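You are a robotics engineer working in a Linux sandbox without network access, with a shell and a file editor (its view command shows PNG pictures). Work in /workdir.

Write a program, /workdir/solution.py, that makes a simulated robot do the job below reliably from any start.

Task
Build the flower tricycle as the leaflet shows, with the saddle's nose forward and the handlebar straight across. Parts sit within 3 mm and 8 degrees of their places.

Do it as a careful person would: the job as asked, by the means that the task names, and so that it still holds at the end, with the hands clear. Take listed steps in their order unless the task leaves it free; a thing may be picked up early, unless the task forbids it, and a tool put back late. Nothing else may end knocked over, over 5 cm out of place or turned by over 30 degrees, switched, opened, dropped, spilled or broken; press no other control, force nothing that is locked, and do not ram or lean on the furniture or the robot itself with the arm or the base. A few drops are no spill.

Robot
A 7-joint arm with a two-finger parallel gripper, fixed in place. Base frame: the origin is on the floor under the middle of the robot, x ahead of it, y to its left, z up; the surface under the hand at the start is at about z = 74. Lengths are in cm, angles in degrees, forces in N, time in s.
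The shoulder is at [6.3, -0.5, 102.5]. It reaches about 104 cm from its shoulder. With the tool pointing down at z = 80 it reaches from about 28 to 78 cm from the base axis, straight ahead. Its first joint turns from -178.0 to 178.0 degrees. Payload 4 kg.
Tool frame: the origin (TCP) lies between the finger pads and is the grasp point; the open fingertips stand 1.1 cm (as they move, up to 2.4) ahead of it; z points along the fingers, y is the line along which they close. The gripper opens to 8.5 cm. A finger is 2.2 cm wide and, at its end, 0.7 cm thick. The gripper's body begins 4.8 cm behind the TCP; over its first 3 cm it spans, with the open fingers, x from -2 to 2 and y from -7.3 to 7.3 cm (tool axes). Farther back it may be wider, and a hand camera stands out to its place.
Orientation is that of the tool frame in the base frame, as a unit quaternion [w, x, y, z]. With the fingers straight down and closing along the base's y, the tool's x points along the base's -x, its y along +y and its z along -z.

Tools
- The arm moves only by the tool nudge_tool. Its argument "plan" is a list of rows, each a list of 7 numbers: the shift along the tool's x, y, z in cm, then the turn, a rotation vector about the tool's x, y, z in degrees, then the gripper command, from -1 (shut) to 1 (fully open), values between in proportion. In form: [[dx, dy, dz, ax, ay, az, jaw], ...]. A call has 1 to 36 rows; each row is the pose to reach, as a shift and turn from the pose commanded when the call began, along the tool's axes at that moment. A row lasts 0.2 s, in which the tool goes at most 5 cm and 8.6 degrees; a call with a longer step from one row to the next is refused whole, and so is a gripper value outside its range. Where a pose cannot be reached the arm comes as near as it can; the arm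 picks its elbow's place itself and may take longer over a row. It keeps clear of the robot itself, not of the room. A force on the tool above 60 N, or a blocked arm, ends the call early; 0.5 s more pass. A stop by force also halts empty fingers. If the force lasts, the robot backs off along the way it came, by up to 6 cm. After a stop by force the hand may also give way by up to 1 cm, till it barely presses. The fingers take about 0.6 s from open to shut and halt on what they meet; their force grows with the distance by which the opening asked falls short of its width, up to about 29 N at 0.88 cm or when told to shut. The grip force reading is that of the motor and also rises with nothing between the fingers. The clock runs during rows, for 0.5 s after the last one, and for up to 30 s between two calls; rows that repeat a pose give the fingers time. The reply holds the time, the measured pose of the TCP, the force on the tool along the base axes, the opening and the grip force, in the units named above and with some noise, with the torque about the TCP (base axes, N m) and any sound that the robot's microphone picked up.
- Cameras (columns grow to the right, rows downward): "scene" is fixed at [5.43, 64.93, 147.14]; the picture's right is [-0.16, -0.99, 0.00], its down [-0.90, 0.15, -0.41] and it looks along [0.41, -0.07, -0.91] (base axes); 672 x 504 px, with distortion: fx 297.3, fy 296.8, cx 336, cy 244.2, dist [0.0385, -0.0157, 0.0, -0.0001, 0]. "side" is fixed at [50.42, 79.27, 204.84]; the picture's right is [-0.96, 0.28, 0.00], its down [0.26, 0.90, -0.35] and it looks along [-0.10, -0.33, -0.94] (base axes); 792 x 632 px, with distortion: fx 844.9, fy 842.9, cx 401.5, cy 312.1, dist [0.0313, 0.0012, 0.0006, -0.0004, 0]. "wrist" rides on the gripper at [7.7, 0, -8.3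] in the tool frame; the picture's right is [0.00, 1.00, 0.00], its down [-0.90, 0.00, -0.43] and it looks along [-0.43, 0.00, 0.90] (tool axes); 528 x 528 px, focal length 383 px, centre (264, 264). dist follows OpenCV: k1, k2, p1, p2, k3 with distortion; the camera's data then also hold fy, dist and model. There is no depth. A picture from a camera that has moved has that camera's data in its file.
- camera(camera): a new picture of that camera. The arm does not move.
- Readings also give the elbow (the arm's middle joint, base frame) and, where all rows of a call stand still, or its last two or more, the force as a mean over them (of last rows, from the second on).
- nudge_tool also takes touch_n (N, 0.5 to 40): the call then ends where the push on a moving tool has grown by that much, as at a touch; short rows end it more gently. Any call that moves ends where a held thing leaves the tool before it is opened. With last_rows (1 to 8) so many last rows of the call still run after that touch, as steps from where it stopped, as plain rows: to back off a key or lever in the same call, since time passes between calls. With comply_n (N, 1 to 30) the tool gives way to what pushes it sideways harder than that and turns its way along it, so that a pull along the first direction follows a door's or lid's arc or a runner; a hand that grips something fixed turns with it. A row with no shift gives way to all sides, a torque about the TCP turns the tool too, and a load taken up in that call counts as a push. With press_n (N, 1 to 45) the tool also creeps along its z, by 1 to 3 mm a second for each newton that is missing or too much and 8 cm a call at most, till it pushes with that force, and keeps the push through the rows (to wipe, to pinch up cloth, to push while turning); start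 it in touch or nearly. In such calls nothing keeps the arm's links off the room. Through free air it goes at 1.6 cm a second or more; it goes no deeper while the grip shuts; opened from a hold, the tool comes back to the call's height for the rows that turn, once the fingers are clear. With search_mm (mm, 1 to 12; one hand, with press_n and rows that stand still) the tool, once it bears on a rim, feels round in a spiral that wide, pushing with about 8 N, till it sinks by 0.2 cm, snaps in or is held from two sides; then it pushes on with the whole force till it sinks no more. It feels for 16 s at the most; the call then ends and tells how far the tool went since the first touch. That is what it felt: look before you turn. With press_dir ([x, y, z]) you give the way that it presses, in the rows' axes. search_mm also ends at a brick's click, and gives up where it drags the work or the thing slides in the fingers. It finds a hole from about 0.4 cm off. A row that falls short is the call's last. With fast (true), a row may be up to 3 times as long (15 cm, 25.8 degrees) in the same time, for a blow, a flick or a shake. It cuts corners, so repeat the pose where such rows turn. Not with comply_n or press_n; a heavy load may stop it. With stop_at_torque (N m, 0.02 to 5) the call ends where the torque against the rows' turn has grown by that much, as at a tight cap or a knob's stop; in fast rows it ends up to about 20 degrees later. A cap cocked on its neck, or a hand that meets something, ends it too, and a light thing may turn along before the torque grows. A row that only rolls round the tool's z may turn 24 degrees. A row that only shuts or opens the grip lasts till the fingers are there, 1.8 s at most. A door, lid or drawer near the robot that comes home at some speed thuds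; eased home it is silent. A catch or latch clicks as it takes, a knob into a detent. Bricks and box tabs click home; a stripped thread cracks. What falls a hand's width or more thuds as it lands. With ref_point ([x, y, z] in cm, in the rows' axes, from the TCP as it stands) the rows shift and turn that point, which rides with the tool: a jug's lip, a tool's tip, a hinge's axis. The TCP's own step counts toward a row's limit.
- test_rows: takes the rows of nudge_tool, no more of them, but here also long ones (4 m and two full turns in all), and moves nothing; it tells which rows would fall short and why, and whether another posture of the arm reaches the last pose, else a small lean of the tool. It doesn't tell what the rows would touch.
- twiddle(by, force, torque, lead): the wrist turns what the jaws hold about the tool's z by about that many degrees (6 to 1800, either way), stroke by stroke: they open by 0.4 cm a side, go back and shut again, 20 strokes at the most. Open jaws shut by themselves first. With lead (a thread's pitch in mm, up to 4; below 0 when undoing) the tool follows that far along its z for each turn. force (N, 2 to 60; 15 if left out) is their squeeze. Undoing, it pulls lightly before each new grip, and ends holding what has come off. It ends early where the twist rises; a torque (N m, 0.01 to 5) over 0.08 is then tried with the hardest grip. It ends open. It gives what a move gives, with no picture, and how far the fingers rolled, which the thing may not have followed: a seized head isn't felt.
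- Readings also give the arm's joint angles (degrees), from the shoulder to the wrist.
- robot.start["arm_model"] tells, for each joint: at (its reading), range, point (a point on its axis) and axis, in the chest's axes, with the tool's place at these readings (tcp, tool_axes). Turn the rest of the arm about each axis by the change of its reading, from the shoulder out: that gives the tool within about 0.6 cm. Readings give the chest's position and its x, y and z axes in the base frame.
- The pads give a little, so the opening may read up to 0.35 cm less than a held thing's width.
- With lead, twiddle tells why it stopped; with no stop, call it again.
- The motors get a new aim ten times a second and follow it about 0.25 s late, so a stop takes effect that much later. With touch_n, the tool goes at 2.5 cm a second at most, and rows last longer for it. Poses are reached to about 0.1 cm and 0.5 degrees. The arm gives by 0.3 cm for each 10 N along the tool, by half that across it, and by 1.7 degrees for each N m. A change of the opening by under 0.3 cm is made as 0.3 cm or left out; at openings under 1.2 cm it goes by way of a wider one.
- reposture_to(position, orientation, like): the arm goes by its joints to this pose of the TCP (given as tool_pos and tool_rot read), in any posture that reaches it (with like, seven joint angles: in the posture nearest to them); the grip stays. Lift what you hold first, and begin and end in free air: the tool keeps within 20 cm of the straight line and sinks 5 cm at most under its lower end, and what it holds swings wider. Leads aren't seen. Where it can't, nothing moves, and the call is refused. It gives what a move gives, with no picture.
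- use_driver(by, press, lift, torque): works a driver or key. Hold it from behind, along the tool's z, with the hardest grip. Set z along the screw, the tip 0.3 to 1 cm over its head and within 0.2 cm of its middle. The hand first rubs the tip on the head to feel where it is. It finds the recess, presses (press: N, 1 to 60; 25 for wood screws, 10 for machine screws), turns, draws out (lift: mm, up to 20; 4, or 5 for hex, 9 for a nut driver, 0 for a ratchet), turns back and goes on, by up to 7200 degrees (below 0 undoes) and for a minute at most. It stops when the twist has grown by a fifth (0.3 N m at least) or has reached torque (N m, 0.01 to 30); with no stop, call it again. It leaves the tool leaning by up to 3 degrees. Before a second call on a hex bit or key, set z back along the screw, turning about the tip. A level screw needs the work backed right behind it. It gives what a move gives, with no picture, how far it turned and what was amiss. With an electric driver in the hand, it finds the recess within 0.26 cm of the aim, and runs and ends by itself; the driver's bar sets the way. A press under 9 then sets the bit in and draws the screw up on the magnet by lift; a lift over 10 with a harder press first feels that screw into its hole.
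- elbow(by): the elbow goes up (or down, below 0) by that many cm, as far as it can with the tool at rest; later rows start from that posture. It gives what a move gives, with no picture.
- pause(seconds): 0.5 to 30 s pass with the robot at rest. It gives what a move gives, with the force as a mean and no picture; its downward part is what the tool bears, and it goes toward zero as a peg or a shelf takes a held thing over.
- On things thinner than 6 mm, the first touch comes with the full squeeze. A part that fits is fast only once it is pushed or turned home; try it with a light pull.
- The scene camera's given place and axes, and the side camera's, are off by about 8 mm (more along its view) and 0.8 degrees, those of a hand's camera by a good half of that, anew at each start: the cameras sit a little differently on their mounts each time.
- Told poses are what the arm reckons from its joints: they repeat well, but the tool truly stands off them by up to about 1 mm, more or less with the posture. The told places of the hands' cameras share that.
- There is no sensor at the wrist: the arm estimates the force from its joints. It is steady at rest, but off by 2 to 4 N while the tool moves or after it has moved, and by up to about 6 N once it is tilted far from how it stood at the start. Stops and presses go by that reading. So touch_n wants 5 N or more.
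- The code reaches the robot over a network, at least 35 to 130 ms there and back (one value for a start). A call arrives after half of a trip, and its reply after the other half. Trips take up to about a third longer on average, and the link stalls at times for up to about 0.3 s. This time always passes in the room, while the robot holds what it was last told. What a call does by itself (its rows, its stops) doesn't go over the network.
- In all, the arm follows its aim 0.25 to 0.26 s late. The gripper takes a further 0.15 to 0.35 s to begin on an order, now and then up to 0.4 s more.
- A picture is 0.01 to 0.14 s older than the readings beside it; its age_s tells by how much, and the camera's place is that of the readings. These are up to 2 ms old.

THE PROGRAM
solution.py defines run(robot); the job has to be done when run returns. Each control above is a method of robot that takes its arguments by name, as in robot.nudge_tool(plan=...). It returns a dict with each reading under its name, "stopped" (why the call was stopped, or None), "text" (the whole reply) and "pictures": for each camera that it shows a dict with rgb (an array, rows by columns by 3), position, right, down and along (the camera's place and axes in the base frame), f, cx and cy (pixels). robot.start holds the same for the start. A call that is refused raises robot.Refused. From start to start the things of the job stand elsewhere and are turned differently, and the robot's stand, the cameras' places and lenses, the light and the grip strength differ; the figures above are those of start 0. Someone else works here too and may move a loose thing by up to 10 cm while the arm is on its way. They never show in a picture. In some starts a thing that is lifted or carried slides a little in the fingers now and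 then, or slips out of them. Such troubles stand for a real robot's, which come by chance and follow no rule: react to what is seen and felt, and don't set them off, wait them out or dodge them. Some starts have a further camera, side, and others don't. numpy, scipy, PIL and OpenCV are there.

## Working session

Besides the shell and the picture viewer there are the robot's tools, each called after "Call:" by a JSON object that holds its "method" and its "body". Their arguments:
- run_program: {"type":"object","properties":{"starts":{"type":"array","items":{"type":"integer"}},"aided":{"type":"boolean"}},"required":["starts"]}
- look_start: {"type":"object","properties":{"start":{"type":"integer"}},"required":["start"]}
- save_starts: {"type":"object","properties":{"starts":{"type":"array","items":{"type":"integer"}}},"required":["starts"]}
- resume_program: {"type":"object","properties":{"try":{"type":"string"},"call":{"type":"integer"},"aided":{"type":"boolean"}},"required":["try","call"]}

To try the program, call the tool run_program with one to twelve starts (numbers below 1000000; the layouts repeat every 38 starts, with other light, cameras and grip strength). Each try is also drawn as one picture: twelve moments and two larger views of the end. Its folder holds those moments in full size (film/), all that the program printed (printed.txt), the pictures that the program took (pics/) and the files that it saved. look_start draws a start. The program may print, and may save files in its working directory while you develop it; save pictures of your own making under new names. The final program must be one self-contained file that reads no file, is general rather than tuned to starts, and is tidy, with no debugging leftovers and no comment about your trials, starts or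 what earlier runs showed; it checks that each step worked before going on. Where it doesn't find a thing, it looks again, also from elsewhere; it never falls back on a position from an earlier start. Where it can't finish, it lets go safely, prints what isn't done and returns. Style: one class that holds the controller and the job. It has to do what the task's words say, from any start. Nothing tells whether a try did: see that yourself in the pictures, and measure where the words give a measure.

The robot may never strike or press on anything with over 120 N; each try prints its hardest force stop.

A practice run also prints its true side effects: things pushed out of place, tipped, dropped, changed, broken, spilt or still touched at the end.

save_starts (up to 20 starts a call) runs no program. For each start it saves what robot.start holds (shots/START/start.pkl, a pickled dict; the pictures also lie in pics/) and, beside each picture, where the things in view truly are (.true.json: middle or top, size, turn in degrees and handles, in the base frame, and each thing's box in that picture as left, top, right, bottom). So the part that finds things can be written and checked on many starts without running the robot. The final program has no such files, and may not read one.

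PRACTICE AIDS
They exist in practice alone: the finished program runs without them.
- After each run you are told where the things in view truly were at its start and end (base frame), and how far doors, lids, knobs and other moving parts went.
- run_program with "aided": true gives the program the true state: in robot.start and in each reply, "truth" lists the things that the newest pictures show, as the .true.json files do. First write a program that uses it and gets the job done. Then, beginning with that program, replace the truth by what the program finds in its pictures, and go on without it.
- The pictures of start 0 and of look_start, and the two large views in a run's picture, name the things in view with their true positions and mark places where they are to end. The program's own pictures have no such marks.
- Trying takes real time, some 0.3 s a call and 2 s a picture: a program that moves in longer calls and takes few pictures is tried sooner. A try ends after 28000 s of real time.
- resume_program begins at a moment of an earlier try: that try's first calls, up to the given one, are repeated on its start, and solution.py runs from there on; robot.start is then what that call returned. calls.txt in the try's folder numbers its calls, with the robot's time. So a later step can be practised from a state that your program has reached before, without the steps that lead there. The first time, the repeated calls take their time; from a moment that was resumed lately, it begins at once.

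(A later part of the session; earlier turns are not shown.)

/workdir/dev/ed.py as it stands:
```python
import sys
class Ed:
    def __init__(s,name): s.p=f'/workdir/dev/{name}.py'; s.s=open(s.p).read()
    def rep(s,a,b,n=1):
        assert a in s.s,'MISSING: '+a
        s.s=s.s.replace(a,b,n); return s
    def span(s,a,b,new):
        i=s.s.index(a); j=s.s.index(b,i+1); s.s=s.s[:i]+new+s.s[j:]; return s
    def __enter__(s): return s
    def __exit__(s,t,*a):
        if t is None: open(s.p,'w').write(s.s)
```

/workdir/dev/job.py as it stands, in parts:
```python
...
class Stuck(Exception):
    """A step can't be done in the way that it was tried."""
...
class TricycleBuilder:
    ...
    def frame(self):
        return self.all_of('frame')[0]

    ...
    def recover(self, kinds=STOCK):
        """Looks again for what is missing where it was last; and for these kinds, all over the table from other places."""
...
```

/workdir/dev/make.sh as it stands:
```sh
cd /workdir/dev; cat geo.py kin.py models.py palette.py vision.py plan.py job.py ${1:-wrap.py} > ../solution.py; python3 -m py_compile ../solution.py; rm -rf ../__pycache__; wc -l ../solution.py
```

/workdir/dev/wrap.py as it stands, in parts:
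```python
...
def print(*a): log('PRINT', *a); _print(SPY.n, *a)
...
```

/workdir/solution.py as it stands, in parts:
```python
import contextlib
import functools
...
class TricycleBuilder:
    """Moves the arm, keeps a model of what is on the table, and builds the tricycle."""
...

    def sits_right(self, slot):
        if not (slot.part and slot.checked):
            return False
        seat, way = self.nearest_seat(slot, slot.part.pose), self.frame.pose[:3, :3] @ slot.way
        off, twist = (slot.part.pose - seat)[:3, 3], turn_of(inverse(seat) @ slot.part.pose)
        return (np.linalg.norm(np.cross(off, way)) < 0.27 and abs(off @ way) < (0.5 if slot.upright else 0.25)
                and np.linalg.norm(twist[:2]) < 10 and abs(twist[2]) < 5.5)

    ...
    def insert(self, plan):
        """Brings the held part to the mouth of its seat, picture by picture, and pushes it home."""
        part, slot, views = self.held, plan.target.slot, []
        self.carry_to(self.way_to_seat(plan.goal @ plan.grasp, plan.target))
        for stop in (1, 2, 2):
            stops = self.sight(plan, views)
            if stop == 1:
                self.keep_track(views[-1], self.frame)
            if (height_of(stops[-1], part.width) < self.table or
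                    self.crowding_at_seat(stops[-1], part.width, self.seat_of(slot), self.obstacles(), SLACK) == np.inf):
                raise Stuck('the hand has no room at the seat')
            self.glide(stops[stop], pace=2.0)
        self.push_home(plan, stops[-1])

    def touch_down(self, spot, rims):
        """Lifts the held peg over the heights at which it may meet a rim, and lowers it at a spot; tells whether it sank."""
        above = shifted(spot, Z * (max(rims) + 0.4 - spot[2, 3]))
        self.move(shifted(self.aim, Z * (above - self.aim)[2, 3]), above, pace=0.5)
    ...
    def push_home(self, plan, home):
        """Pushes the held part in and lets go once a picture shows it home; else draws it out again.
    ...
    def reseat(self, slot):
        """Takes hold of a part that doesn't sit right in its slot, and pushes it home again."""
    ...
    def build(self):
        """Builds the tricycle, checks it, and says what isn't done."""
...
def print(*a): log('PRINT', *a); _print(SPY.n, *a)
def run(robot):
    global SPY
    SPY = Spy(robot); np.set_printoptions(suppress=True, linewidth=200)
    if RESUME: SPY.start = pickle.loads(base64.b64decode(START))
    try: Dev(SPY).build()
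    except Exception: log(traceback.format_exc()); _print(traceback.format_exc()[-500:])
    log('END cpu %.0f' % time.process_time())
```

```bash
cd /workdir; cat dev/plan.py; sed -n 1,121p dev/kin.py
```

```text
# ---------------------------------------------------------------- grasps

STAND = [(16, z) for z in range(72, 93, 2)] + [(12, 94), (9, 97)]  # radii and heights of the robot's own stand
SPARE = 1.1  # how much wider than the part the jaws stand as they go round it


def levelled(body, T):
    """For a round part, the same pose spun about its axis so that its y is level."""
    if not body.round or abs(T[2, 2]) > 0.99:
        return T
    return pose(T[:3, 3], axes_from(T[:3, 2], Z))


@functools.cache
def hand_corners(width):
    corners = corners_of(hand_boxes(width, min(width + SPARE, 8.5)))
    corners = corners[ConvexHull(corners).vertices]
    return np.column_stack([corners, np.ones(len(corners))])


def height_of(tools, width):
    """The height of the hand's lowest point, for tool poses [..., 4, 4]."""
    return (tools[..., 2, :] @ hand_corners(width).T).min(-1)


def tilt_cost(tools, width, table):
    """The cost of the hand's tilt, more where the camera gets low; endless where the hand would touch the table."""
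    tilt = np.degrees(np.arccos(np.clip(-tools[..., 2, 2], -1, 1)))
    cost = (tilt / 45) ** 2 + (np.maximum(0, -tools[..., 2, 0] - 0.55) / 0.2) ** 2
    return np.where((height_of(tools, width) > table + 0.1) & (tilt < 96), cost, np.inf)


def carrying_cost(start, tools):
    """The cost of how far the hand has to go and to turn from one pose to each of the others."""
    turning = (3 - (tools[:, :3, :3] * start[:3, :3]).sum((1, 2))) / 4
    return 0.6 * turning + np.linalg.norm(tools[:, :3, 3] - start[:3, 3], axis=1) / 60


def blindness(grasp, length):
    """The cost of a grasp in which the camera looks down the part's axis, so that its head hides the peg."""
    return 6 * np.clip((48 - angle(apply(grasp, CAMERA_PLACE) + length * Z, Z)) / 25, 0, 1)


def pinches_of(body, T):
    """Grips on the outermost points of a part that lies at T, or of its head; they serve only to move it aside."""
    grips = []
    for points, way in itertools.product((body.corners, body.corners[body.corners[:, 2] > 0.72]), range(0, 180, 10)):
        closing = heading(way) @ T[:3, :3]
        along = points @ closing
        ends = np.array([points[np.abs(along - end) < 0.03].mean(0) for end in (along.min(), along.max())])
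        skew = angle(ends[1] - ends[0], closing)
        if skew < 25 and np.ptp(along) < 7.5:
            grips.append(SimpleNamespace(middle=ends.mean(0), closing=closing, width=round(np.ptp(along), 1),
                                         patch=ends - ends.mean(0), cost=7 + skew / 5, floors=()))
    return grips


def grasps_of(body, T, table, pinches):
    """The ways to take a part that lies at T: [(cost, tool pose in the part's frame, width)], cheapest first."""
    found = []
    down = -T[2, :3]
    for grip in body.grips + (pinches_of(body, T) if pinches else []):
        if abs(grip.closing @ down) > 0.6:
            continue
        steepest = unit(down - grip.closing * (grip.closing @ down))
        tip = fingertip(grip.width)
        for closing, swing in itertools.product((grip.closing, -grip.closing), np.arange(-75, 76, 7.5)):
            along = turn(closing * swing) @ steepest
            axes = np.column_stack([np.cross(closing, along), closing, along])
            offsets = np.array([(x, 0, depth - tip) for x in np.arange(-3, 4) * 0.28 for depth in (0.35, 0.7, 1.1)])
            tools = np.tile(pose(rotation=axes), (len(offsets), 1, 1))
            tools[:, :3, 3] = grip.middle + offsets @ axes.T
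            for level, height in [(T, table), *grip.floors]:
                lacking = np.maximum(height + 0.22 - height_of(level @ tools, grip.width), 0)
                offsets[:, 2] -= lacking / max(-level[2, :3] @ along, 0.1)
                tools[:, :3, 3] = grip.middle + offsets @ axes.T
            patch = grip.patch @ axes - offsets[:, None]
            inset = np.minimum(1.1 - np.abs(patch[..., 0]), tip - patch[..., 2])
            covered = np.clip(inset / 0.4 + 0.2, 0, 1).mean(1)
            costs = grip.cost + 6 * (1 - covered) + 0.6 * np.abs(offsets[:, 0]) + tilt_cost(T @ tools, grip.width, table)
            found += [(costs[k], tools[k], grip.width) for k in np.unique(offsets.round(2), True, axis=0)[1]
                      if covered[k] > 0.3 and np.isfinite(costs[k])]
    return sorted(found, key=lambda f: f[0])


def swept(boxes, by):
    """Boxes that hold these ones all along a shift."""
    return boxes + np.array([np.minimum(by, 0), np.maximum(by, 0)])


def room_for(boxes, T, cloud):
    """The distance from each of the hand's boxes to the cloud, as far as it is under 2.5 cm."""
    local = T[:3, :3].T @ cloud.T - (T[:3, 3] @ T[:3, :3])[:, None]
    distances = []
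    for group in (boxes[:FINGER_BOXES], boxes[FINGER_BOXES:]):
        near = ((local > group[:, 0].min(0)[:, None] - 2.5) & (local < group[:, 1].max(0)[:, None] + 2.5)).all(0)
        points = local[:, near]
        outside = np.maximum(np.maximum(group[:, 0, :, None] - points, points - group[:, 1, :, None]), 0)
        distances.append(np.sqrt((outside ** 2).sum(1).min(1, initial=2.5 ** 2)))
    return np.concatenate(distances)


def crowding(cloud, placings, slack=0.0):
    """The cost of how close the hand comes to the cloud in these (boxes, pose) pairs; the fingers may come closest."""
    cost = 0.0
    for boxes, T in placings:
        distances = room_for(boxes, T, cloud) + slack
        fingers, body = distances[:FINGER_BOXES].min() - 0.12, distances[FINGER_BOXES:].min() - 0.5
        if min(fingers, body) < 0:
            return np.inf
        cost = max(cost, 5 * max(0, 1 - min(fingers, body) / 0.6) ** 2 + 1 - body / 2)
    return cost


def cells_of(points):
    """Where points lie on a map of the room with cells of half a cm."""
    return tuple(np.clip(2 * points[:, :2] + 256, 0, 511).astype(int).T)


def relief_of(cloud, table):
    """The map of how high things stand, each made 1.5 cm wider all round."""
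    heights = np.full((512, 512), table)
    np.maximum.at(heights, cells_of(cloud), cloud[:, 2])
    return cv2.dilate(heights, cv2.getStructuringElement(cv2.MORPH_ELLIPSE, (7, 7)))


def points_in(boxes):
    return np.vstack([np.stack(np.meshgrid(*[np.linspace(a, b, 2 + int((b - a) / 1.2)) for a, b in zip(*box)]), -1).reshape(-1, 3)
                      for box in boxes])


def add_up(cost, more_costs, limit):
    """The sum of the costs, worked out only as long as it stays under the limit."""
    while cost < limit and (more := next(more_costs, None)) is not None:
        cost += more
    return cost


def key_of(numbers):
    return (numbers * 20).round().astype(int).tobytes()


def nearest_alike(body, T, near):
    """Of the poses in which a part looks as at T, the one turned least from near."""
    best = min((T @ same for same in body.alike), key=lambda A: gap(A, near)[1])
    return pose(best[:3, 3], axes_from(best[:3, 2], near[:3, 0])) if body.round else best


# ---------------------------------------------------------------- the arm

MAST, MAST_HEAD = np.array([-7.0, 17.0]), np.array([-5.0, 17.0, 150.0])  # the pole on the robot's own stand


def mast_room(shoulder, elbows, wrist):
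    """How much room the arm's links have beside the mast and its head, for each elbow."""
    shares = np.linspace(0, 1, 6)[:, None, None]
    links = np.concatenate([shoulder + shares * (elbows - shoulder), wrist + shares * (elbows - wrist)])
    return np.minimum(np.linalg.norm(links[..., :2] - MAST, axis=-1) - 10, np.linalg.norm(links - MAST_HEAD, axis=-1) - 15).min(0)


def euler_zyz(M):
    """Both sets of angles (a, b, c) with M = Rz(a) Ry(b) Rz(c)."""
    one = np.degrees(np.stack([np.arctan2(M[..., 1, 2], M[..., 0, 2]), np.arccos(np.clip(M[..., 2, 2], -1, 1)),
                               np.arctan2(M[..., 2, 1], -M[..., 2, 0])], -1))
    return one, (one * [1, -1, 1] + [360, 180, 360]) % 360 - 180


def arm_of(start):
    """Shoulder, link lengths and joint ranges, from the model that the robot gives."""
    model = start['arm_model']
    points = np.array(model['point']) @ np.array(start['chest axes']) + start['chest position']
    tcp = np.array(model['tcp']) @ np.array(start['chest axes']) + start['chest position']
    shoulder = np.array([*points[0, :2], points[1, 2]])
    return SimpleNamespace(shoulder=shoulder, upper=np.linalg.norm(points[3] - points[1]),
                           fore=np.linalg.norm(points[5] - points[3]), hand=np.linalg.norm(tcp - points[5]),
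                           limits=np.array(model['range']))


def postures(arm, T, swivels):
    """Joint angles [swivel, wrist branch, joint], elbows and wrist for a tool pose; None out of reach."""
    wrist = T[:3, 3] - arm.hand * T[:3, 2]
    reach = np.linalg.norm(wrist - arm.shoulder)
    if not 20 < reach < arm.upper + arm.fore - 0.3:
        return None
    line = (wrist - arm.shoulder) / reach
    along = (arm.upper ** 2 - arm.fore ** 2 + reach ** 2) / (2 * reach)
    up = unit(Z - line * line[2])
    swing = np.radians(swivels)[:, None]
    out = up * np.cos(swing) + np.cross(line, up) * np.sin(swing)
    elbows = arm.shoulder + along * line + math.sqrt(arm.upper ** 2 - along ** 2) * out
    upper, fore = (elbows - arm.shoulder) / arm.upper, (wrist - elbows) / arm.fore
    hinge = unit(np.cross(upper, fore))
    first, second = euler_zyz(np.stack([np.cross(hinge, upper), hinge, upper], -1))
    wound = np.abs(second[:, :1] + second[:, 2:]) > 180
    shoulder = np.where((np.abs(first[:, 2:]) < 110) | wound, first, second) * [1, 1, -1]
    bend = np.degrees(np.arccos((upper * fore).sum(1, keepdims=True)))
    rest = np.stack([np.cross(hinge, fore), hinge, fore], 1) @ T[:3, :3] * [-1, -1, 1]
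    joints = np.stack([np.hstack([shoulder, bend, w * [-1, 1, -1]]) for w in euler_zyz(rest)], 1)
    return joints, elbows, wrist


def best_posture(arm, path):
    """The easiest posture in which the arm can follow the poses: (cost, joint angles at each pose), or None."""
    swivels = np.arange(-60.0, 61, 10)
    found = [postures(arm, T, swivels) for T in path]
    if any(f is None for f in found):
        return None
    q = np.array([f[0] for f in found])
    room = np.minimum(q - arm.limits[:, 0], arm.limits[:, 1] - q).min(0)
    cost = (np.abs(swivels)[:, None] / 30) ** 2 + (np.maximum(0, 1 - room / [25, 20, 25, 20, 35, 15, 25]) ** 2).sum(-1) * 5
    cost += np.maximum(0, 1 - np.abs(q[..., 5]).min(0) / 25) ** 2 * 4 + (np.abs(q[..., 4]).max(0) / 120) ** 2
    cost += (np.abs(q[..., 2]).max(0) / 150) ** 2
    cost += np.maximum(0, 1 - q[..., 3].min(0) / 35) ** 2 * 6 + (q[..., 5].min(0) < 0) * 9
    if len(path) > 1:
        leap = np.abs(np.diff(q, axis=0))[..., 3:].max((0, 3))
        cost += np.where(leap > 70, np.inf, (leap / 50) ** 2)
    beside = np.min([mast_room(arm.shoulder, f[1], f[2]) for f in found], 0)
    cost += np.where(beside < 0, np.inf, np.maximum(0, 1 - beside / 4) ** 2 * 3)[:, None]
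    cost[room.min(-1) < 4] = np.inf
    cost[np.array([f[1][:, 2] for f in found]).min(0) < arm.shoulder[2] + 3] = np.inf
    k = np.unravel_index(cost.argmin(), cost.shape)
    return (cost[k], q[:, k[0], k[1]]) if np.isfinite(cost[k]) else None


def tool_at(arm, joints):
    """The tool's pose and the elbow's place for these joint angles."""
    q = np.asarray(joints, float)
    upper = turn(Z * q[0]) @ turn(Y * q[1]) @ turn(-Z * q[2])
    fore = upper @ turn(Y * q[3])
    hand = fore @ turn(-Z * q[4]) @ turn(Y * q[5]) @ turn(-Z * q[6])
    elbow = arm.shoulder + arm.upper * upper[:, 2]
    return pose(elbow + arm.fore * fore[:, 2] + arm.hand * hand[:, 2], hand * [-1, -1, 1]), elbow


def tool_of(reading):
    w, x, y, z = reading['tool_rot']
    return pose(reading['tool_pos'], Rotation.from_quat([x, y, z, w]).as_matrix())


def fingertip(opening):
    """How far the fingertips stand ahead of the TCP; the fingers swing on links."""
    return math.sqrt(5.75 ** 2 - (opening / 2 - 0.55) ** 2) - 3.3


CAMERA_PLACE = (7.7, 0, -8.3)
FINGER_BOXES = 10


@functools.lru_cache(256)
def hand_boxes(narrow, wide):
    """Boxes [low, high] in the tool frame that hold the hand while it opens from narrow to wide; fingers first."""
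    tip, root = fingertip(narrow), fingertip(wide)
    inner, outer = narrow / 2, wide / 2
    finger = [[(-1.1, inner, root - 3.75), (1.1, outer + 0.7, tip)],
              [(-0.9, inner + 0.7, root - 3.75), (0.9, outer + 1.35, tip - 0.6)],
              [(-1.5, inner, root - 4.4), (1.5, outer + 1.8, tip - 3.7)],
              [(-2.0, max(inner - 1.5, 0), root - 5.8), (2.0, outer + 3.3, tip - 4.3)],
              [(-2.0, max(inner - 3.0, 0), -9.6), (2.0, min(outer + 6.2, 7.4), tip - 5.7)]]
    mirrored = [[(a[0], -b[1], a[2]), (b[0], -a[1], b[2])] for a, b in finger]
    body = [[(-2, -3, -8), (2, 3, -4.7)], [(-4.2, -4.2, -26), (4.2, 4.2, -7.8)], [(-7, -7, -36), (7, 7, -26)],
            [(-6, -2.2, -12), (-3, 2.2, -7.8)], [(3, -1.8, -12.5), (10, 1.8, -7.5)], [(3, -4.9, -17), (8.8, 4.9, -13.8)]]
    return np.array(finger + mirrored + body)


def corners_of(boxes):
    picks = np.array([[(k >> axis) & 1 for axis in range(3)] for k in range(8)])
    return np.where(picks, boxes[:, 1:], boxes[:, :1]).reshape(-1, 3)
```

```bash
cd /workdir/dev; python3 - <<'E'
from ed import Ed
with Ed('job') as e:
    e.rep('''    def sits_right(self, slot):
        if not (slot.part and slot.checked):''','''    def sits_right(self, slot, play=0.25):
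        """Whether a slot's part was seen in its seat; what slides in on a level may be off by the play."""
        if not (slot.part and slot.checked):''')
    e.rep("(0.5 if slot.upright else 0.25)","(0.5 if slot.upright else play)")
    e.rep('''        self.push_home(plan, stops[-1])

    def touch_down''','''        self.push_home(plan, stops[-1])
        if self.sits_right(slot) and not self.sits_right(slot, play=0.15):
            self.reseat(slot)

    def touch_down''')
with Ed('geo') as e:
    e.rep('import contextlib','''"""Builds the paper flower tricycle with one arm and its hand camera.

The kit's parts are described as shapes made of convex pieces. The program finds them by their colours, fits their
edges to the pictures, plans grasps and arm postures clear of all other things, and mounts them in the leaflet's order.
It measures the frame and the grip anew on the way to each seat, and checks each part in a picture before it goes on.
Lengths are in cm and angles in degrees."""

import contextlib''')
open('tail.py','w').write('''

def run(robot):
    TricycleBuilder(robot).build()
''')
E
cd ..; sh dev/make.sh tail.py; sed -n 1,12p solution.py; tail -8 solution.py; cat dev/vision.py
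```

```text
2245 ../solution.py
"""Builds the paper flower tricycle with one arm and its hand camera.

The kit's parts are described as shapes made of convex pieces. The program finds them by their colours, fits their
edges to the pictures, plans grasps and arm postures clear of all other things, and mounts them in the leaflet's order.
It measures the frame and the grip anew on the way to each seat, and checks each part in a picture before it goes on.
Lengths are in cm and angles in degrees."""

import contextlib
import functools
import itertools
import math
from types import SimpleNamespace
                self.lower_and_let_go()
        self.rise()
        undone = [slot.name for slot in self.steps if not self.sits_right(slot)]
        print('Not done: ' + ', '.join(undone) if undone else 'The tricycle is built.')


def run(robot):
    TricycleBuilder(robot).build()


# ---------------------------------------------------------------- what the pictures show

RAGGED = 0.1  # how far the petals stand off a rose's smooth shape


def tones_of(rgb):
    """Each pixel as the logarithms of red over green, blue over green, and green."""
    red, green, blue = np.log(cv2.GaussianBlur(rgb.astype(np.float32), (0, 0), 0.6) + 10).transpose(2, 0, 1)
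    return np.dstack([red - green, blue - green, green])


def table_tones(rgb):
    """The tones of the pixels that have the table's pale green."""
    tones = tones_of(rgb)[::4, ::4].reshape(-1, 3)
    greenness = -(tones[:, 0] + tones[:, 1]) / 2
    return tones[(greenness > 0.04) & (greenness < 0.14) & (np.abs(tones[:, 0] - tones[:, 1]) < 0.2) & (tones[:, 2] > 4.4)]


def colour_maps(rgb, table_tone):
    """For each colour, how well each pixel fits it, from 0 to 255 (no other colour fits better)."""
    tones = tones_of(rgb) - np.float32(table_tone)
    misfit = {}
    for name, mean, (a, b, c, d, e, f) in PALETTE:
        whitened = cv2.transform(tones - np.float32(mean), np.float32([[a, b, c], [0, d, e], [0, 0, f]]))
        value = cv2.transform(whitened * whitened, np.full((1, 3), 0.5)) - math.log(a * d * f)
        misfit[name] = np.minimum(misfit.get(name, value), value)
    least = np.minimum.reduce([*misfit.values(), np.full(rgb.shape[:2], ODD_COLOUR, np.float32)])
    maps = {name: (255 * np.exp((least - value) / 2.5)).astype(np.uint8) for name, value in misfit.items()}
    grey = cv2.GaussianBlur(tones[..., 2], (0, 0), 1.0)
    busy = cv2.blur((grey < cv2.dilate(grey, np.ones((5, 5))) - 0.12).astype(np.float32), (41, 41))
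    light = cv2.blur(np.float32(maps['white'] > 100), (41, 41))
    maps['print'] = np.uint8((busy > 0.12) & (light > 0.3) & (cv2.blur(maps['table'], (5, 5)) < 200)) * 255
    return maps


def camera_pose(picture):
    left, _, right = np.linalg.svd(np.column_stack([picture['right'], picture['down'], picture['along']]))
    return pose(picture['position'], left @ right)


def view_of(picture, table_tone):
    """A picture without distortion, made ready for measuring."""
    rgb = picture['rgb']
    return SimpleNamespace(rgb=rgb, soft=cv2.GaussianBlur(rgb.astype(np.float32), (0, 0), 0.7), focal=picture['f'],
                           centre=np.array([picture['cx'], picture['cy']]) - 0.5, colours=colour_maps(rgb, table_tone),
                           camera=camera_pose(picture), blockers=[], free=np.ones(rgb.shape[:2], np.uint8))


def undistorted(picture):
    lens, plain = (np.array([[picture['f'], 0, picture['cx']], [0, focal, picture['cy']], [0, 0, 1]])
                   for focal in (picture.get('fy', picture['f']), picture['f']))
    return {**picture, 'rgb': cv2.undistort(picture['rgb'], lens, np.array(picture.get('dist', np.zeros(5))), None, plain)}


def pixels_of(view, points):
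    seen = apply(inverse(view.camera), points)
    return seen[..., :2] / np.maximum(seen[..., 2:], 1e-3) * view.focal + view.centre


def ray_of(view, pixel):
    return view.camera[:3, :3] @ unit([*((pixel - view.centre) / view.focal), 1])


def cover(view, things):
    """Where the view is free of these (shape, pose) pairs."""
    free = np.ones(view.rgb.shape[:2], np.uint8)
    for body, T in things:
        for piece in body.pieces:
            points = apply(T, piece.quads[:, :4].reshape(-1, 3))
            points = points[(points - view.camera[:3, 3]) @ view.camera[:3, 2] > 1.5]
            if len(points):
                cv2.fillConvexPoly(free, cv2.convexHull(pixels_of(view, points).round().astype(np.int32)), 0)
    return free


def unblocked(view, points, others, margin):
    clear = np.ones(len(points), bool)
    for body, T in [*view.blockers, *others]:
        back = inverse(T)
        clear[clear] = ~hidden(body, apply(back, points[clear]), apply(back, view.camera[:3, 3]), -margin)
    return clear


def skin_seen(body, T, view):
    """The points of the skin that face the camera unhidden, the area in pixels that each covers, and its colour."""
    skin, eye = body.skin, apply(inverse(T), view.camera[:3, 3])
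    to_eye = eye - skin.points
    far = np.linalg.norm(to_eye, axis=1)
    areas = (to_eye * skin.normals).sum(1) / far ** 3 * skin.area * view.focal ** 2
    shown = areas > 0
    shown[shown] = ~hidden(body, skin.points[shown], eye)
    return apply(T, skin.points[shown]), areas[shown], skin.colours[shown]


def colour_fits(view, points, colours):
    """How well the picture has these colours at the points [..., point, 3], and which of them are in view."""
    pixels = pixels_of(view, points)
    shown = inside(view, pixels, 0)
    columns, rows = np.moveaxis(np.where(shown[..., None], pixels + 0.5, 0).astype(int), -1, 0)
    fits = np.zeros(shown.shape)
    for colour in set(colours):
        own = colours == colour
        fits[..., own] = view.colours[colour][rows[..., own], columns[..., own]] / 255
    return fits, shown & (view.free[rows, columns] > 0)


def likeness(body, T, view, others=()):
    """The share of the shape that the view shows, and the share of that which has the right colours."""
    points, areas, colours = skin_seen(body, T, view)
    fits, shown = colour_fits(view, points, colours)
    shown[shown] = unblocked(view, points[shown], others, -0.05)
    return (areas @ shown) / max(areas.sum(), 1e-6), (areas @ (shown * fits)) / max(areas @ shown, 1e-6)


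def evidence(body, T, views, shifts):
    """For each shift of the pose, the pixels that speak for the shape less those that speak against it."""
    total = np.zeros(len(shifts))
    for view in views:
        points, areas, colours = skin_seen(body, T, view)
        fits, shown = colour_fits(view, points + shifts[:, None], colours)
        to_middle = apply(T, body.middle) - view.camera[:3, 3]
        total += (shown * (fits - 0.4)) @ areas * (to_middle @ to_middle) / np.square(to_middle + shifts).sum(1)
    return total


def bare_shares(view, things):
    """For each (shape, pose) pair, the share of it in whose place the view shows the bare table.

    The camera's place is only roughly known, so the things are shifted together to where they fit best."""
    shifts, shares = lattice(9) * 0.35, []
    for body, T in things:
        points, areas, _ = skin_seen(body, T, view)
        fits, shown = colour_fits(view, points + shifts[:, None], np.full(len(points), 'table'))
        shares.append((shown & (fits > 0.8)) @ areas / areas.sum())
    return np.array(shares)[:, (np.array([body.radius for body, _ in things]) @ shares).argmin()]


def turned(body, T, vector):
    """The pose turned about the shape's middle."""
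    middle = apply(T, body.middle)
    return pose(middle, vector) @ shifted(T, -middle)


def lattice(count, first=X, second=Y):
    steps = range(-count, count + 1)
    return np.array([a * first + b * second for a in steps for b in steps])


def climb(body, T, views, step, swing, plane=(X, Y)):
    """Slides and turns a pose in a plane to where the colours fit best: (evidence, pose)."""
    grid = lattice(2, *plane)
    for _ in range(3):
        turns = [turned(body, T, np.cross(*plane) * by) for by in (0, -swing, swing)]
        scores = np.array([evidence(body, A, views, grid * step) for A in turns])
        k, shift = np.unravel_index(scores.argmax(), scores.shape)
        T, step, swing = shifted(turns[k], grid[shift] * step), step / 2, swing / 2
    return scores.max(), T


def patches_of(view, colours, free, scale):
    """The pixels of each patch of these colours; scale is in pixels to the cm."""
    mask = np.uint8(np.maximum.reduce([view.colours[c] for c in colours]) > 200) * free
    mask = cv2.morphologyEx(mask, cv2.MORPH_OPEN, np.ones((3, 3)))
    mask = cv2.morphologyEx(mask, cv2.MORPH_CLOSE, np.ones((int(scale / 8) * 2 + 3,) * 2))
    count, labels = cv2.connectedComponents(mask)
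    return [np.argwhere(labels == k)[:, ::-1] for k in range(1, count)]


def middles_of(pixels, count):
    """The middles of so many equal shares of a patch, cut across its length."""
    length = np.linalg.eigh(np.cov(pixels.T))[1][:, -1]
    return [share.mean(0) for share in np.array_split(pixels[(pixels @ length).argsort()], count)]


def on_level(view, pixel, height):
    """Where the pixel's ray comes down to this height."""
    ray, eye = ray_of(view, pixel), view.camera[:3, 3]
    return eye + ray * (height - eye[2]) / min(ray[2], -0.05)


def match(body, floors, view, pixel, views, wide=2):
    """The poses that fit best for a shape whose key colours show at this pixel, with their rests."""
    step = body.radius / 9
    grid = lattice(wide) * step
    found = []
    for rest in body.rests:
        tried = []
        for floor in floors:
            for yaw in rest.yaws:
                T = pose(Z * floor, Z * yaw) @ rest.pose
                T = shifted(T, on_level(view, pixel, T[2, 3]) - T[:3, 3])
                points, areas, colours = skin_seen(body, T, view)
                weights = areas * (np.isin(colours, body.keys) + 1e-3)
                key = weights @ points / weights.sum()
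                T = shifted(T, on_level(view, pixel, key[2]) - key)
                scores = evidence(body, T, views, grid)
                tried.append((scores.max(), shifted(T, grid[scores.argmax()]), rest))
        found += sorted(tried, key=lambda f: -f[0])[:2]
    found = sorted(found, key=lambda f: -f[0])[:6]
    found = sorted([(*climb(body, T, views, step / 2, 8), rest) for _, T, rest in found], key=lambda f: -f[0])
    return [(T, rest) for score, T, rest in found[:4] if score > max(0.7 * found[0][0], 0)]


def match_tumbled(body, floor, pixel, views):
    """The poses that fit best for a part that may lie any way and at any height; the pixel is of the last view."""
    key = body.skin.points[np.isin(body.skin.colours, body.keys)].mean(0)
    places = np.array([on_level(views[-1], pixel, floor + height) for height in np.arange(0.5, 15, 0.4)])
    scores = sum(evidence(body, pose(-R @ key, R), views, places) for R in (np.eye(3), turn(90 * X), turn(90 * Y)))
    if scores.max() < 0:
        return []
    grid, tried = np.mgrid[-1:2, -1:2, -1:2].reshape(3, -1).T * body.radius / 6, []
    for k, spin in itertools.product(range(90), [0] if body.round else range(0, 360 // len(body.alike), 30)):
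        R = turn(Z * 137.5 * k) @ turn(Y * math.degrees(math.acos(1 - (k + 0.5) / 45))) @ turn(Z * spin)
        T = pose(places[scores.argmax()] - R @ key, R)
        nearby = evidence(body, T, views, grid)
        tried.append((nearby.max(), shifted(T, grid[nearby.argmax()])))
    found = sorted(tried, key=lambda f: -f[0])[:8]
    for plane in ((X, Y), (Y, Z), (Z, X)):
        found = [climb(body, T, views, body.radius / 16, 8, plane) for _, T in found]
    return [T for _, T in sorted(found, key=lambda f: -f[0])[:5]]


def edge_offsets(view, pixels, normals, colours, outer, reach):
    """How far along each normal the picture has the edge, and how clear it is there.

    The normals point away from the shape; at its outline (outer) the shape's colour has to end at the edge."""
    steps = np.arange(-reach - 2.5, reach + 2.51, 0.5)
    lines = pixels[:, None] + steps[:, None] * normals[:, None]
    along = normals[:, None, ::-1] * [1, -1]
    profile = sum(sample(view.soft, lines + k * along) for k in (-1, 0, 1)) / 3
    slope = np.linalg.norm(profile[:, 6:-4] - profile[:, 4:-6], axis=2)
    own = np.ones(lines.shape[:2])
    for colour in set(colours) & set(view.colours):
        own[colours == colour] = sample(view.colours[colour], lines[colours == colour]) / 255
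    within, without = (own[:, :-10] + own[:, 2:-8]) / 2, (own[:, 10:] + own[:, 8:-2]) / 2
    plausible = np.where(outer[:, None], (0.15 + within) * (1.3 - without), 0.6 * (0.15 + np.maximum(within, without)))
    steps = steps[5:-5]
    merit = np.sqrt(slope) * plausible * np.exp(-0.5 * (steps / (0.8 * reach)) ** 2)
    merit = np.where((slope[:, 1:-1] >= slope[:, 2:]) & (slope[:, 1:-1] > slope[:, :-2]), merit[:, 1:-1], 0)
    k, line = merit.argmax(1) + 1, np.arange(len(merit))
    before, peak, after = slope[line, k - 1], slope[line, k], slope[line, k + 1]
    offsets = steps[k] + 0.25 * np.clip((before - after) / np.minimum(before - 2 * peak + after, -1e-6), -2, 2)
    return offsets, np.clip((peak - 3) / 9, 0, 1) * np.clip(2 * plausible[line, k], 0, 1) * (merit.max(1) > 0)


def edge_rows(body, T, view, reach, others):
    """For points on the shape's edges: their places, how a small move shifts them, their offsets, clearness and scatter."""
    eye = view.camera[:3, 3]
    size = body.radius * view.focal / np.linalg.norm(apply(T, body.middle) - eye)
    edge, outer, points, outward = outline_of(body, apply(inverse(T), eye), np.clip(size / 25, 1.5, 4) / view.focal)
    points, outward = apply(T, points), outward @ T[:3, :3].T
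    pixels, depths = pixels_of(view, points), (points - eye) @ view.camera[:3, 2]
    shown = inside(view, pixels, reach + 3) & (depths > 3)
    shown[shown] = unblocked(view, points[shown], others, 0.06)
    if not shown.any():
        return np.zeros((0, 3)), np.zeros((0, 6)), np.zeros(0), np.zeros(0), np.zeros(0)
    edge, outer, points, outward, pixels, depths = (a[shown] for a in (edge, outer, points, outward, pixels, depths))
    across = outward @ view.camera[:3, :2]
    offsets, weights = edge_offsets(view, pixels, unit(across), body.edge_colours[edge], outer, reach)
    pull = outward * (view.focal / depths / np.linalg.norm(across, axis=1))[:, None]
    rows = np.hstack([pull, np.radians(np.cross(points - apply(T, body.middle), pull))])
    return points, rows, offsets, weights, np.where(body.edge_colours[edge] == 'rose', np.maximum(1, RAGGED * view.focal / depths), 1)


def difference(body, A, B):
    """The shift of the shape's middle and the turn that lead from pose B to pose A."""
    return np.concatenate([apply(A, body.middle) - apply(B, body.middle), turn_of(A[:3, :3] @ B[:3, :3].T)])


def fit(body, guess, views, spread, reaches, others=(), focus=None, expected=None):
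    """Moves a pose till the shape's edges lie on those of the views.

    spread tells how far the pose may be from the expected one (three shifts, three turns, or their covariance).
    Edges near the point focus count most. Gives the pose, its covariance, and how many edge points were found
    (support) as a share of those in view (agreement)."""
    prior = np.linalg.inv(np.diag(np.square(spread)) if np.ndim(spread) == 1 else spread)
    expected, T = guess if expected is None else expected, guess
    for reach in reaches:
        found = [edge_rows(body, T, view, reach, others) for view in views]
        points, rows, offsets, clear, scatter = map(np.concatenate, zip(*found))
        rows, offsets = rows / scatter[:, None], offsets / scatter
        base = clear / 4 if focus is None else clear / 4 / (1 + (np.linalg.norm(points - focus, axis=1) / 5) ** 2)
        stray, move = difference(body, T, expected), np.zeros(6)
        for width in (1, 0.5, 0.3, 0.2, 0.2):
            weights = base / (1 + ((offsets - rows @ move) / max(0.6, reach * width)) ** 2) ** 2
            information = rows.T @ (rows * weights[:, None]) + prior
            move = np.linalg.solve(information, rows.T @ (weights * offsets) - prior @ stray)
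        T = shifted(turned(body, T, move[3:]), move[:3])
    support = clear @ np.exp(-0.5 * (offsets - rows @ move) ** 2)
    return SimpleNamespace(pose=T, covariance=np.linalg.inv(information), support=support,
                           agreement=support / max(len(clear), 1))


def best_agreeing(body, fits, view, others=()):
    """The first of the fits that suits the newest view about as well as the last one, made on that view alone."""
    alone = [fit(body, f.pose, [view], (1e-3,) * 6, (2,), others).agreement for f in fits]
    return next(f for f, agreement in zip(fits, alone) if agreement >= 0.85 * alone[-1])


def find_strips(view, opening):
    """Where the camera sees the fingers' light strips: [(place in its own frame, place in the tool frame)]."""
    strips, tip, bare = strip_shape(opening), fingertip(opening), altered(view, blockers=[])
    marks = [(y, z, dy, 0) for y, dy in ((0.19, -1), (0.7, 1)) for z in (1.5, 2.0, 2.5, 3.0, 3.5)]
    marks += [(y, 3.76, 0, 1) for y in (0.3, 0.45, 0.6)]
    pairs = np.array([(1.1, side * (opening / 2 + y + out * dy), tip - z - out * dz)
                      for side in (-1, 1) for y, z, dy, dz in marks for out in (-0.09, 0.09)])
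    shifts = np.mgrid[-1.3:1.3:0.08, -1:1:0.07, -1.6:1.6:0.1].reshape(3, -1).T
    light = sample(np.log(view.soft.mean(2) + 10), pixels_of(view, pairs + shifts[:, None]))
    contrast = np.clip(light[:, ::2] - light[:, 1::2], -0.3, 0.3).mean(1) - light[:, ::2].std(1)
    seen = max([fit(strips, pose(shifts[k]), [bare], (1, 1, 1, 0.5, 0.5, 0.7), (4, 3, 2, 2)) for k in contrast.argsort()[-4:]],
               key=lambda f: f.agreement)
    places = [strips.middle + side * 2.5 * Y for side in (-1, 1)]
    return [(apply(inverse(view.camera) @ seen.pose, p), p) for p in places if seen.agreement > 0.6]
```

```bash
cd /workdir/dev; python3 - <<'E'
from ed import Ed
with Ed('job') as e:
    e.rep('''        self.recover(['leaflet', 'frame'])
''','''        self.recover(['leaflet', 'frame'])
        if self.frame.lost:
            raise Stuck('the frame was not found')
''')
    e.rep('''            except Stuck as trouble:
                print(f'{slot.name}: {trouble}')''','''            except (Stuck, self.robot.Refused, ValueError) as trouble:
                print(f'{slot.name}: {trouble}')''')
    e.rep("except (Stuck, self.robot.Refused) as trouble:\n            print(f'Stopped","except (Stuck, self.robot.Refused, ValueError) as trouble:\n            print(f'Stopped")
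E
cd ..; sh dev/make.sh tail.py
```

```text
2247 ../solution.py
```

Call:
{"method": "run_program", "body": {"starts": [132,125,142,116,128,133]}}

```text
start 132: the program ran to its end; ended at 799 s after 396 calls; force stops 0; side effects: none; picture: runs/028_start132/film.png
truly, at the start (base frame, cm): tricycle frame middle [41.8, 9.9, 80.5], turned 35.0 degrees; coiled paper wheel middle [40.2, 42.0, 79.1], turned -120.0 degrees; coiled paper wheel middle [45.9, 38.7, 79.1], turned -120.0 degrees; coiled paper wheel middle [51.6, 35.7, 79.1], turned -120.0 degrees; red linchpin middle [40.4, -15.3, 74.8], turned 151.0 degrees; orange paper rose middle [63.1, -29.0, 76.2], turned -51.0 degrees; red linchpin middle [61.5, 2.3, 74.8], turned -163.0 degrees; orange paper rose middle [53.7, -33.7, 76.2], turned -99.0 degrees; black saddle middle [46.0, -26.6, 76.3], turned -65.0 degrees; gold handlebar middle [54.0, -27.3, 77.5], turned -90.0 degrees; blue-headed axle middle [31.3, -14.0, 76.1], turned -73.0 degrees; woven flower holder middle [33.0, -29.8, 75.7], turned 19.0 degrees; wheel stand middle [45.9, 38.9, 75.0], turned -120.0 degrees; leaflet middle [75.8, 1.5, 87.3], turned -93.0 degrees; axle rest middle [30.7, -14.2, 75.1], turned -73.0 degrees
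truly, at the end (base frame, cm): tricycle frame middle [41.8, 9.9, 80.5], turned 35.0 degrees; coiled paper wheel middle [48.9, 15.0, 79.9], turned -145.0 degrees; coiled paper wheel middle [31.5, 9.3, 80.1], turned -145.0 degrees; coiled paper wheel middle [37.7, 0.4, 80.1], turned 35.0 degrees; red linchpin middle [39.0, -1.3, 80.9], turned 138.0 degrees; orange paper rose middle [35.7, 3.2, 85.5], turned 20.0 degrees; red linchpin middle [30.2, 11.0, 80.9], turned 170.0 degrees; orange paper rose middle [33.4, 6.4, 85.5], turned 3.0 degrees; black saddle middle [40.3, 8.8, 84.7], turned 35.0 degrees; gold handlebar middle [44.1, 11.5, 88.1], turned 35.0 degrees; blue-headed axle middle [49.5, 14.1, 79.9], turned 35.0 degrees; woven flower holder middle [34.6, 4.8, 83.6], turned 35.0 degrees; axle rest middle [30.7, -14.2, 75.1], turned -73.0 degrees; wheel stand middle [45.9, 38.9, 75.0], turned -120.0 degrees; leaflet middle [75.8, 1.5, 87.3], turned -93.0 degrees; pin block middle [50.0, -20.5, 75.2], turned -90.0 degrees
right rear wheel: the wheel left the fingers
The tricycle is built.

start 125: the program ran to its end; ended at 842 s after 434 calls; force stops 0; side effects: none; picture: runs/028_start125/film.png
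truly, at the start (base frame, cm): tricycle frame middle [41.8, 1.2, 80.5], turned -83.0 degrees; coiled paper wheel middle [32.4, 28.8, 79.1], turned -89.0 degrees; coiled paper wheel middle [38.9, 28.9, 79.1], turned -89.0 degrees; coiled paper wheel middle [45.4, 29.3, 79.1], turned -89.0 degrees; red linchpin middle [62.7, -0.1, 74.8], turned -103.0 degrees; orange paper rose middle [34.2, -31.4, 76.2], turned 177.0 degrees; red linchpin middle [44.5, -44.9, 74.8], turned -35.0 degrees; orange paper rose middle [66.6, -22.3, 76.2], turned 147.0 degrees; black saddle middle [60.7, -49.1, 75.2], turned -27.0 degrees; gold handlebar middle [54.0, -37.3, 77.5], turned -90.0 degrees; blue-headed axle middle [31.9, -20.2, 76.1], turned -59.0 degrees; woven flower holder middle [33.4, -39.0, 75.7], turned 36.0 degrees; wheel stand middle [38.9, 29.1, 75.0], turned -89.0 degrees; leaflet middle [78.0, 4.4, 87.3], turned -94.0 degrees
truly, at the end (base frame, cm): tricycle frame middle [42.4, 1.0, 80.5], turned -81.0 degrees; coiled paper wheel middle [35.6, 8.8, 80.1], turned -81.0 degrees; coiled paper wheel middle [43.9, -7.6, 79.9], turned 99.0 degrees; coiled paper wheel middle [46.4, 10.5, 80.1], turned -81.0 degrees; red linchpin middle [33.5, 8.4, 80.9], turned 159.0 degrees; orange paper rose middle [42.9, 10.0, 85.5], turned -139.0 degrees; red linchpin middle [48.5, 10.8, 80.9], turned -154.0 degrees; orange paper rose middle [39.1, 9.4, 85.5], turned 85.0 degrees; black saddle middle [42.1, 2.9, 84.7], turned -81.0 degrees; gold handlebar middle [42.8, -1.8, 88.1], turned -81.0 degrees; blue-headed axle middle [42.7, -7.8, 79.9], turned -81.0 degrees; woven flower holder middle [41.0, 9.7, 83.6], turned 99.0 degrees; wheel stand middle [38.8, 29.1, 75.0],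 turned -89.0 degrees; leaflet middle [78.0, 4.4, 87.3], turned -94.0 degrees; axle rest middle [31.4, -20.5, 75.1], turned -59.0 degrees
front axle: the axle did not go in
right rose: the rose is no longer between the fingers
The tricycle is built.

start 142: the program ran to its end; ended at 791 s after 419 calls; force stops 0; side effects: none; picture: runs/028_start142/film.png
truly, at the start (base frame, cm): tricycle frame middle [52.9, 37.7, 80.5], turned 45.0 degrees; coiled paper wheel middle [34.6, 50.6, 79.1], turned -73.0 degrees; coiled paper wheel middle [40.8, 52.6, 79.1], turned -73.0 degrees; coiled paper wheel middle [46.9, 54.8, 79.1], turned -73.0 degrees; red linchpin middle [58.0, 18.8, 74.8], turned 157.0 degrees; orange paper rose middle [65.6, 33.3, 75.2], turned -9.0 degrees; red linchpin middle [39.2, 24.9, 74.8], turned -41.0 degrees; orange paper rose middle [63.3, 7.2, 76.2], turned -168.0 degrees; black saddle middle [95.3, 14.0, 76.1], turned -172.0 degrees; gold handlebar middle [76.8, 17.8, 77.5], turned -47.0 degrees; blue-headed axle middle [48.2, 15.0, 76.1], turned -48.0 degrees; woven flower holder middle [79.1, 0.9, 75.7], turned 33.0 degrees; axle rest middle [47.8, 14.7, 75.1], turned -48.0 degrees; pin block middle [69.2, 20.0, 75.2], turned -47.0 degrees; wheel stand middle [40.8, 52.7, 75.0], turned -73.0 degrees
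truly, at the end (base frame, cm): tricycle frame middle [52.8, 37.7, 80.5], turned 45.0 degrees; coiled paper wheel middle [42.8, 35.3, 80.1], turned -135.0 degrees; coiled paper wheel middle [50.5, 27.6, 80.1], turned -135.0 degrees; coiled paper wheel middle [58.9, 43.9, 79.9], turned -135.0 degrees; red linchpin middle [41.3, 36.9, 80.9], turned 0.0 degrees; orange paper rose middle [48.1, 30.0, 85.5], turned -31.0 degrees; red linchpin middle [52.1, 26.2, 80.9], turned -120.0 degrees; orange paper rose middle [45.3, 32.8, 85.5], turned -153.0 degrees; black saddle middle [51.5, 36.4, 84.7], turned 44.0 degrees; gold handlebar middle [54.8, 39.7, 88.1], turned -135.0 degrees; blue-headed axle middle [59.7, 43.1, 79.9], turned 45.0 degrees; woven flower holder middle [46.7, 31.4, 83.6], turned 45.0 degrees; wheel stand middle [40.8, 52.7, 75.0], turned -73.0 degrees; leaflet middle [63.8, 63.1, 87.3], turned -45.0 degrees; axle rest middle [47.8, 14.7, 75.1], turned -48.0 degrees; pin block middle [69.2, 20.0, 75.2], turned -47.0 degrees
The tricycle is built.

start 116: the program ran to its end; ended at 918 s after 457 calls; force stops 0; side effects: none; picture: runs/028_start116/film.png
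truly, at the start (base frame, cm): tricycle frame middle [46.4, 44.8, 80.5], turned -50.0 degrees; coiled paper wheel middle [15.2, 61.5, 79.1], turned -71.0 degrees; coiled paper wheel middle [21.3, 63.5, 79.1], turned -71.0 degrees; coiled paper wheel middle [27.4, 65.9, 79.1], turned -71.0 degrees; red linchpin middle [61.4, 5.0, 74.8], turned 38.0 degrees; orange paper rose middle [78.0, 33.1, 76.2], turned 146.0 degrees; red linchpin middle [63.9, 13.4, 74.8], turned 163.0 degrees; orange paper rose middle [76.0, 10.4, 76.2], turned 92.0 degrees; black saddle middle [33.0, 29.3, 76.1], turned 176.0 degrees; gold handlebar middle [75.2, 22.4, 77.5], turned -45.0 degrees; blue-headed axle middle [45.1, 18.9, 76.1], turned -35.0 degrees; woven flower holder middle [54.4, 16.2, 75.7], turned -20.0 degrees; axle rest middle [44.8, 18.4, 75.1], turned -35.0 degrees; pin block middle [67.5, 24.4, 75.2], turned -45.0 degrees
truly, at the end (base frame, cm): tricycle frame middle [43.9, 41.3, 80.5], turned -48.0 degrees; coiled paper wheel middle [49.7, 34.8, 79.9], turned -48.0 degrees; coiled paper wheel middle [33.9, 44.3, 80.1], turned -48.0 degrees; coiled paper wheel middle [42.1, 51.5, 80.1], turned -48.0 degrees; red linchpin middle [43.8, 52.9, 80.9], turned 3.0 degrees; orange paper rose middle [36.5, 46.7, 85.5], turned -108.0 degrees; red linchpin middle [32.4, 42.8, 80.9], turned -63.0 degrees; orange paper rose middle [39.4, 49.2, 85.5], turned -50.0 degrees; black saddle middle [42.6, 42.7, 84.7], turned -50.0 degrees; gold handlebar middle [45.7, 39.2, 88.1], turned -48.0 degrees; blue-headed axle middle [48.9, 34.1, 79.9], turned -48.0 degrees; woven flower holder middle [38.0, 47.9, 83.6], turned -49.0 degrees; wheel stand middle [21.3, 63.7, 75.0], turned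 -71.0 degrees; leaflet middle [68.9, 62.4, 87.3], turned -51.0 degrees; axle rest middle [44.8, 18.4, 75.1], turned -35.0 degrees
left linchpin: the pin is not where it was
The tricycle is built.

start 128: the program ran to its end; ended at 758 s after 404 calls; force stops 0; side effects: none; picture: runs/028_start128/film.png
truly, at the start (base frame, cm): tricycle frame middle [36.2, 33.3, 80.5], turned 115.0 degrees; coiled paper wheel middle [8.8, 40.7, 79.1], turned -44.0 degrees; coiled paper wheel middle [13.4, 45.4, 79.1], turned -44.0 degrees; coiled paper wheel middle [17.7, 50.2, 79.1], turned -44.0 degrees; red linchpin middle [50.4, 44.8, 74.8], turned -156.0 degrees; orange paper rose middle [58.5, 5.8, 75.2], turned -37.0 degrees; red linchpin middle [67.3, 28.3, 74.8], turned -154.0 degrees; orange paper rose middle [52.0, -6.6, 76.2], turned -21.0 degrees; black saddle middle [72.4, -1.4, 75.2], turned -70.0 degrees; gold handlebar middle [68.4, 15.7, 77.5], turned -42.0 degrees; blue-headed axle middle [45.3, 9.9, 76.1], turned -49.0 degrees; woven flower holder middle [48.8, 0.5, 75.7], turned -63.0 degrees; axle rest middle [44.9, 9.5, 75.1], turned -49.0 degrees; pin block middle [60.7, 17.3, 75.2], turned -42.0 degrees
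truly, at the end (base frame, cm): tricycle frame middle [36.2, 33.3, 80.5], turned 115.0 degrees; coiled paper wheel middle [32.5, 41.1, 79.9], turned 115.0 degrees; coiled paper wheel middle [44.8, 27.6, 80.1], turned -65.0 degrees; coiled paper wheel middle [34.9, 23.0, 80.1], turned 115.0 degrees; red linchpin middle [32.9, 22.2, 80.9], turned 67.0 degrees; orange paper rose middle [41.7, 26.2, 85.5], turned -75.0 degrees; red linchpin middle [46.7, 28.5, 80.9], turned 9.0 degrees; orange paper rose middle [38.1, 24.5, 85.5], turned -7.0 degrees; black saddle middle [37.0, 31.5, 84.7], turned 114.0 degrees; gold handlebar middle [35.0, 35.9, 88.1], turned 114.0 degrees; blue-headed axle middle [33.5, 41.6, 79.9], turned 115.0 degrees; woven flower holder middle [39.9, 25.3, 83.6], turned -65.0 degrees; axle rest middle [44.9, 9.5, 75.1], turned -49.0 degrees; wheel stand middle [13.2, 45.5, 75.0], turned -44.0 degrees; leaflet middle [64.2, 54.1, 87.3], turned -41.0 degrees; pin block middle [60.7, 17.3, 75.2], turned -42.0 degrees
The tricycle is built.

start 133: the program ran to its end; ended at 875 s after 451 calls; force stops 0; side effects: none; picture: runs/028_start133/film.png
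truly, at the start (base frame, cm): tricycle frame middle [37.3, 39.0, 80.5], turned 134.0 degrees; coiled paper wheel middle [12.1, 44.4, 79.1], turned -47.0 degrees; coiled paper wheel middle [16.8, 48.8, 79.1], turned -47.0 degrees; coiled paper wheel middle [21.3, 53.5, 79.1], turned -47.0 degrees; red linchpin middle [46.2, 8.1, 74.8], turned 138.0 degrees; orange paper rose middle [30.5, 26.2, 76.2], turned 153.0 degrees; red linchpin middle [75.3, 26.1, 74.8], turned 85.0 degrees; orange paper rose middle [70.6, 42.9, 76.2], turned 135.0 degrees; black saddle middle [54.6, 53.4, 74.9], turned 43.0 degrees; gold handlebar middle [71.6, 18.9, 77.5], turned -45.0 degrees; blue-headed axle middle [48.2, 17.4, 76.1], turned -38.0 degrees; woven flower holder middle [54.4, 9.6, 75.7], turned -122.0 degrees; wheel stand middle [16.7, 49.0, 75.0], turned -47.0 degrees
truly, at the end (base frame, cm): tricycle frame middle [37.3, 39.0, 80.5], turned 134.0 degrees; coiled paper wheel middle [31.1, 45.1, 79.9], turned 134.0 degrees; coiled paper wheel middle [47.3, 36.5, 80.1], turned -46.0 degrees; coiled paper wheel middle [39.5, 28.9, 80.1], turned -46.0 degrees; red linchpin middle [38.0, 27.3, 80.9], turned 30.0 degrees; orange paper rose middle [42.0, 31.4, 85.5], turned -61.0 degrees; red linchpin middle [48.9, 37.9, 80.9], turned -1.0 degrees; orange paper rose middle [44.8, 34.1, 85.5], turned 91.0 degrees; black saddle middle [38.6, 37.6, 84.7], turned 134.0 degrees; gold handlebar middle [35.3, 41.0, 88.1], turned -46.0 degrees; blue-headed axle middle [31.9, 45.9, 79.9], turned 134.0 degrees; woven flower holder middle [43.4, 32.7, 83.6], turned -46.0 degrees; wheel stand middle [16.7, 49.0, 75.0], turned -47.0 degrees; axle rest middle [47.8, 17.0, 75.1], turned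 -38.0 degrees; leaflet middle [57.2, 67.1, 87.3], turned -43.0 degrees; pin block middle [64.0, 20.9, 75.2], turned -45.0 degrees
The tricycle is built.
```

```bash
cd /workdir; ls runs/028_start125 runs/028_start125/film; tail -5 runs/028_start125/calls.txt | cut -c1-200; cat runs/028_start125/printed.txt
```

```text
runs/028_start125:
calls.txt
film
film.png
pics
printed.txt
solution.py

runs/028_start125/film:
00_0s.png
01_52s.png
02_169s.png
03_225s.png
04_313s.png
05_381s.png
06_483s.png
07_584s.png
08_676s.png
09_720s.png
10_775s.png
11_842s.png
430 828.7 s camera
431 833.8 s reposture_to
432 833.9 s camera
433 841.7 s reposture_to
434 841.7 s camera
front axle: the axle did not go in
right rose: the rose is no longer between the fingers
The tricycle is built.
```

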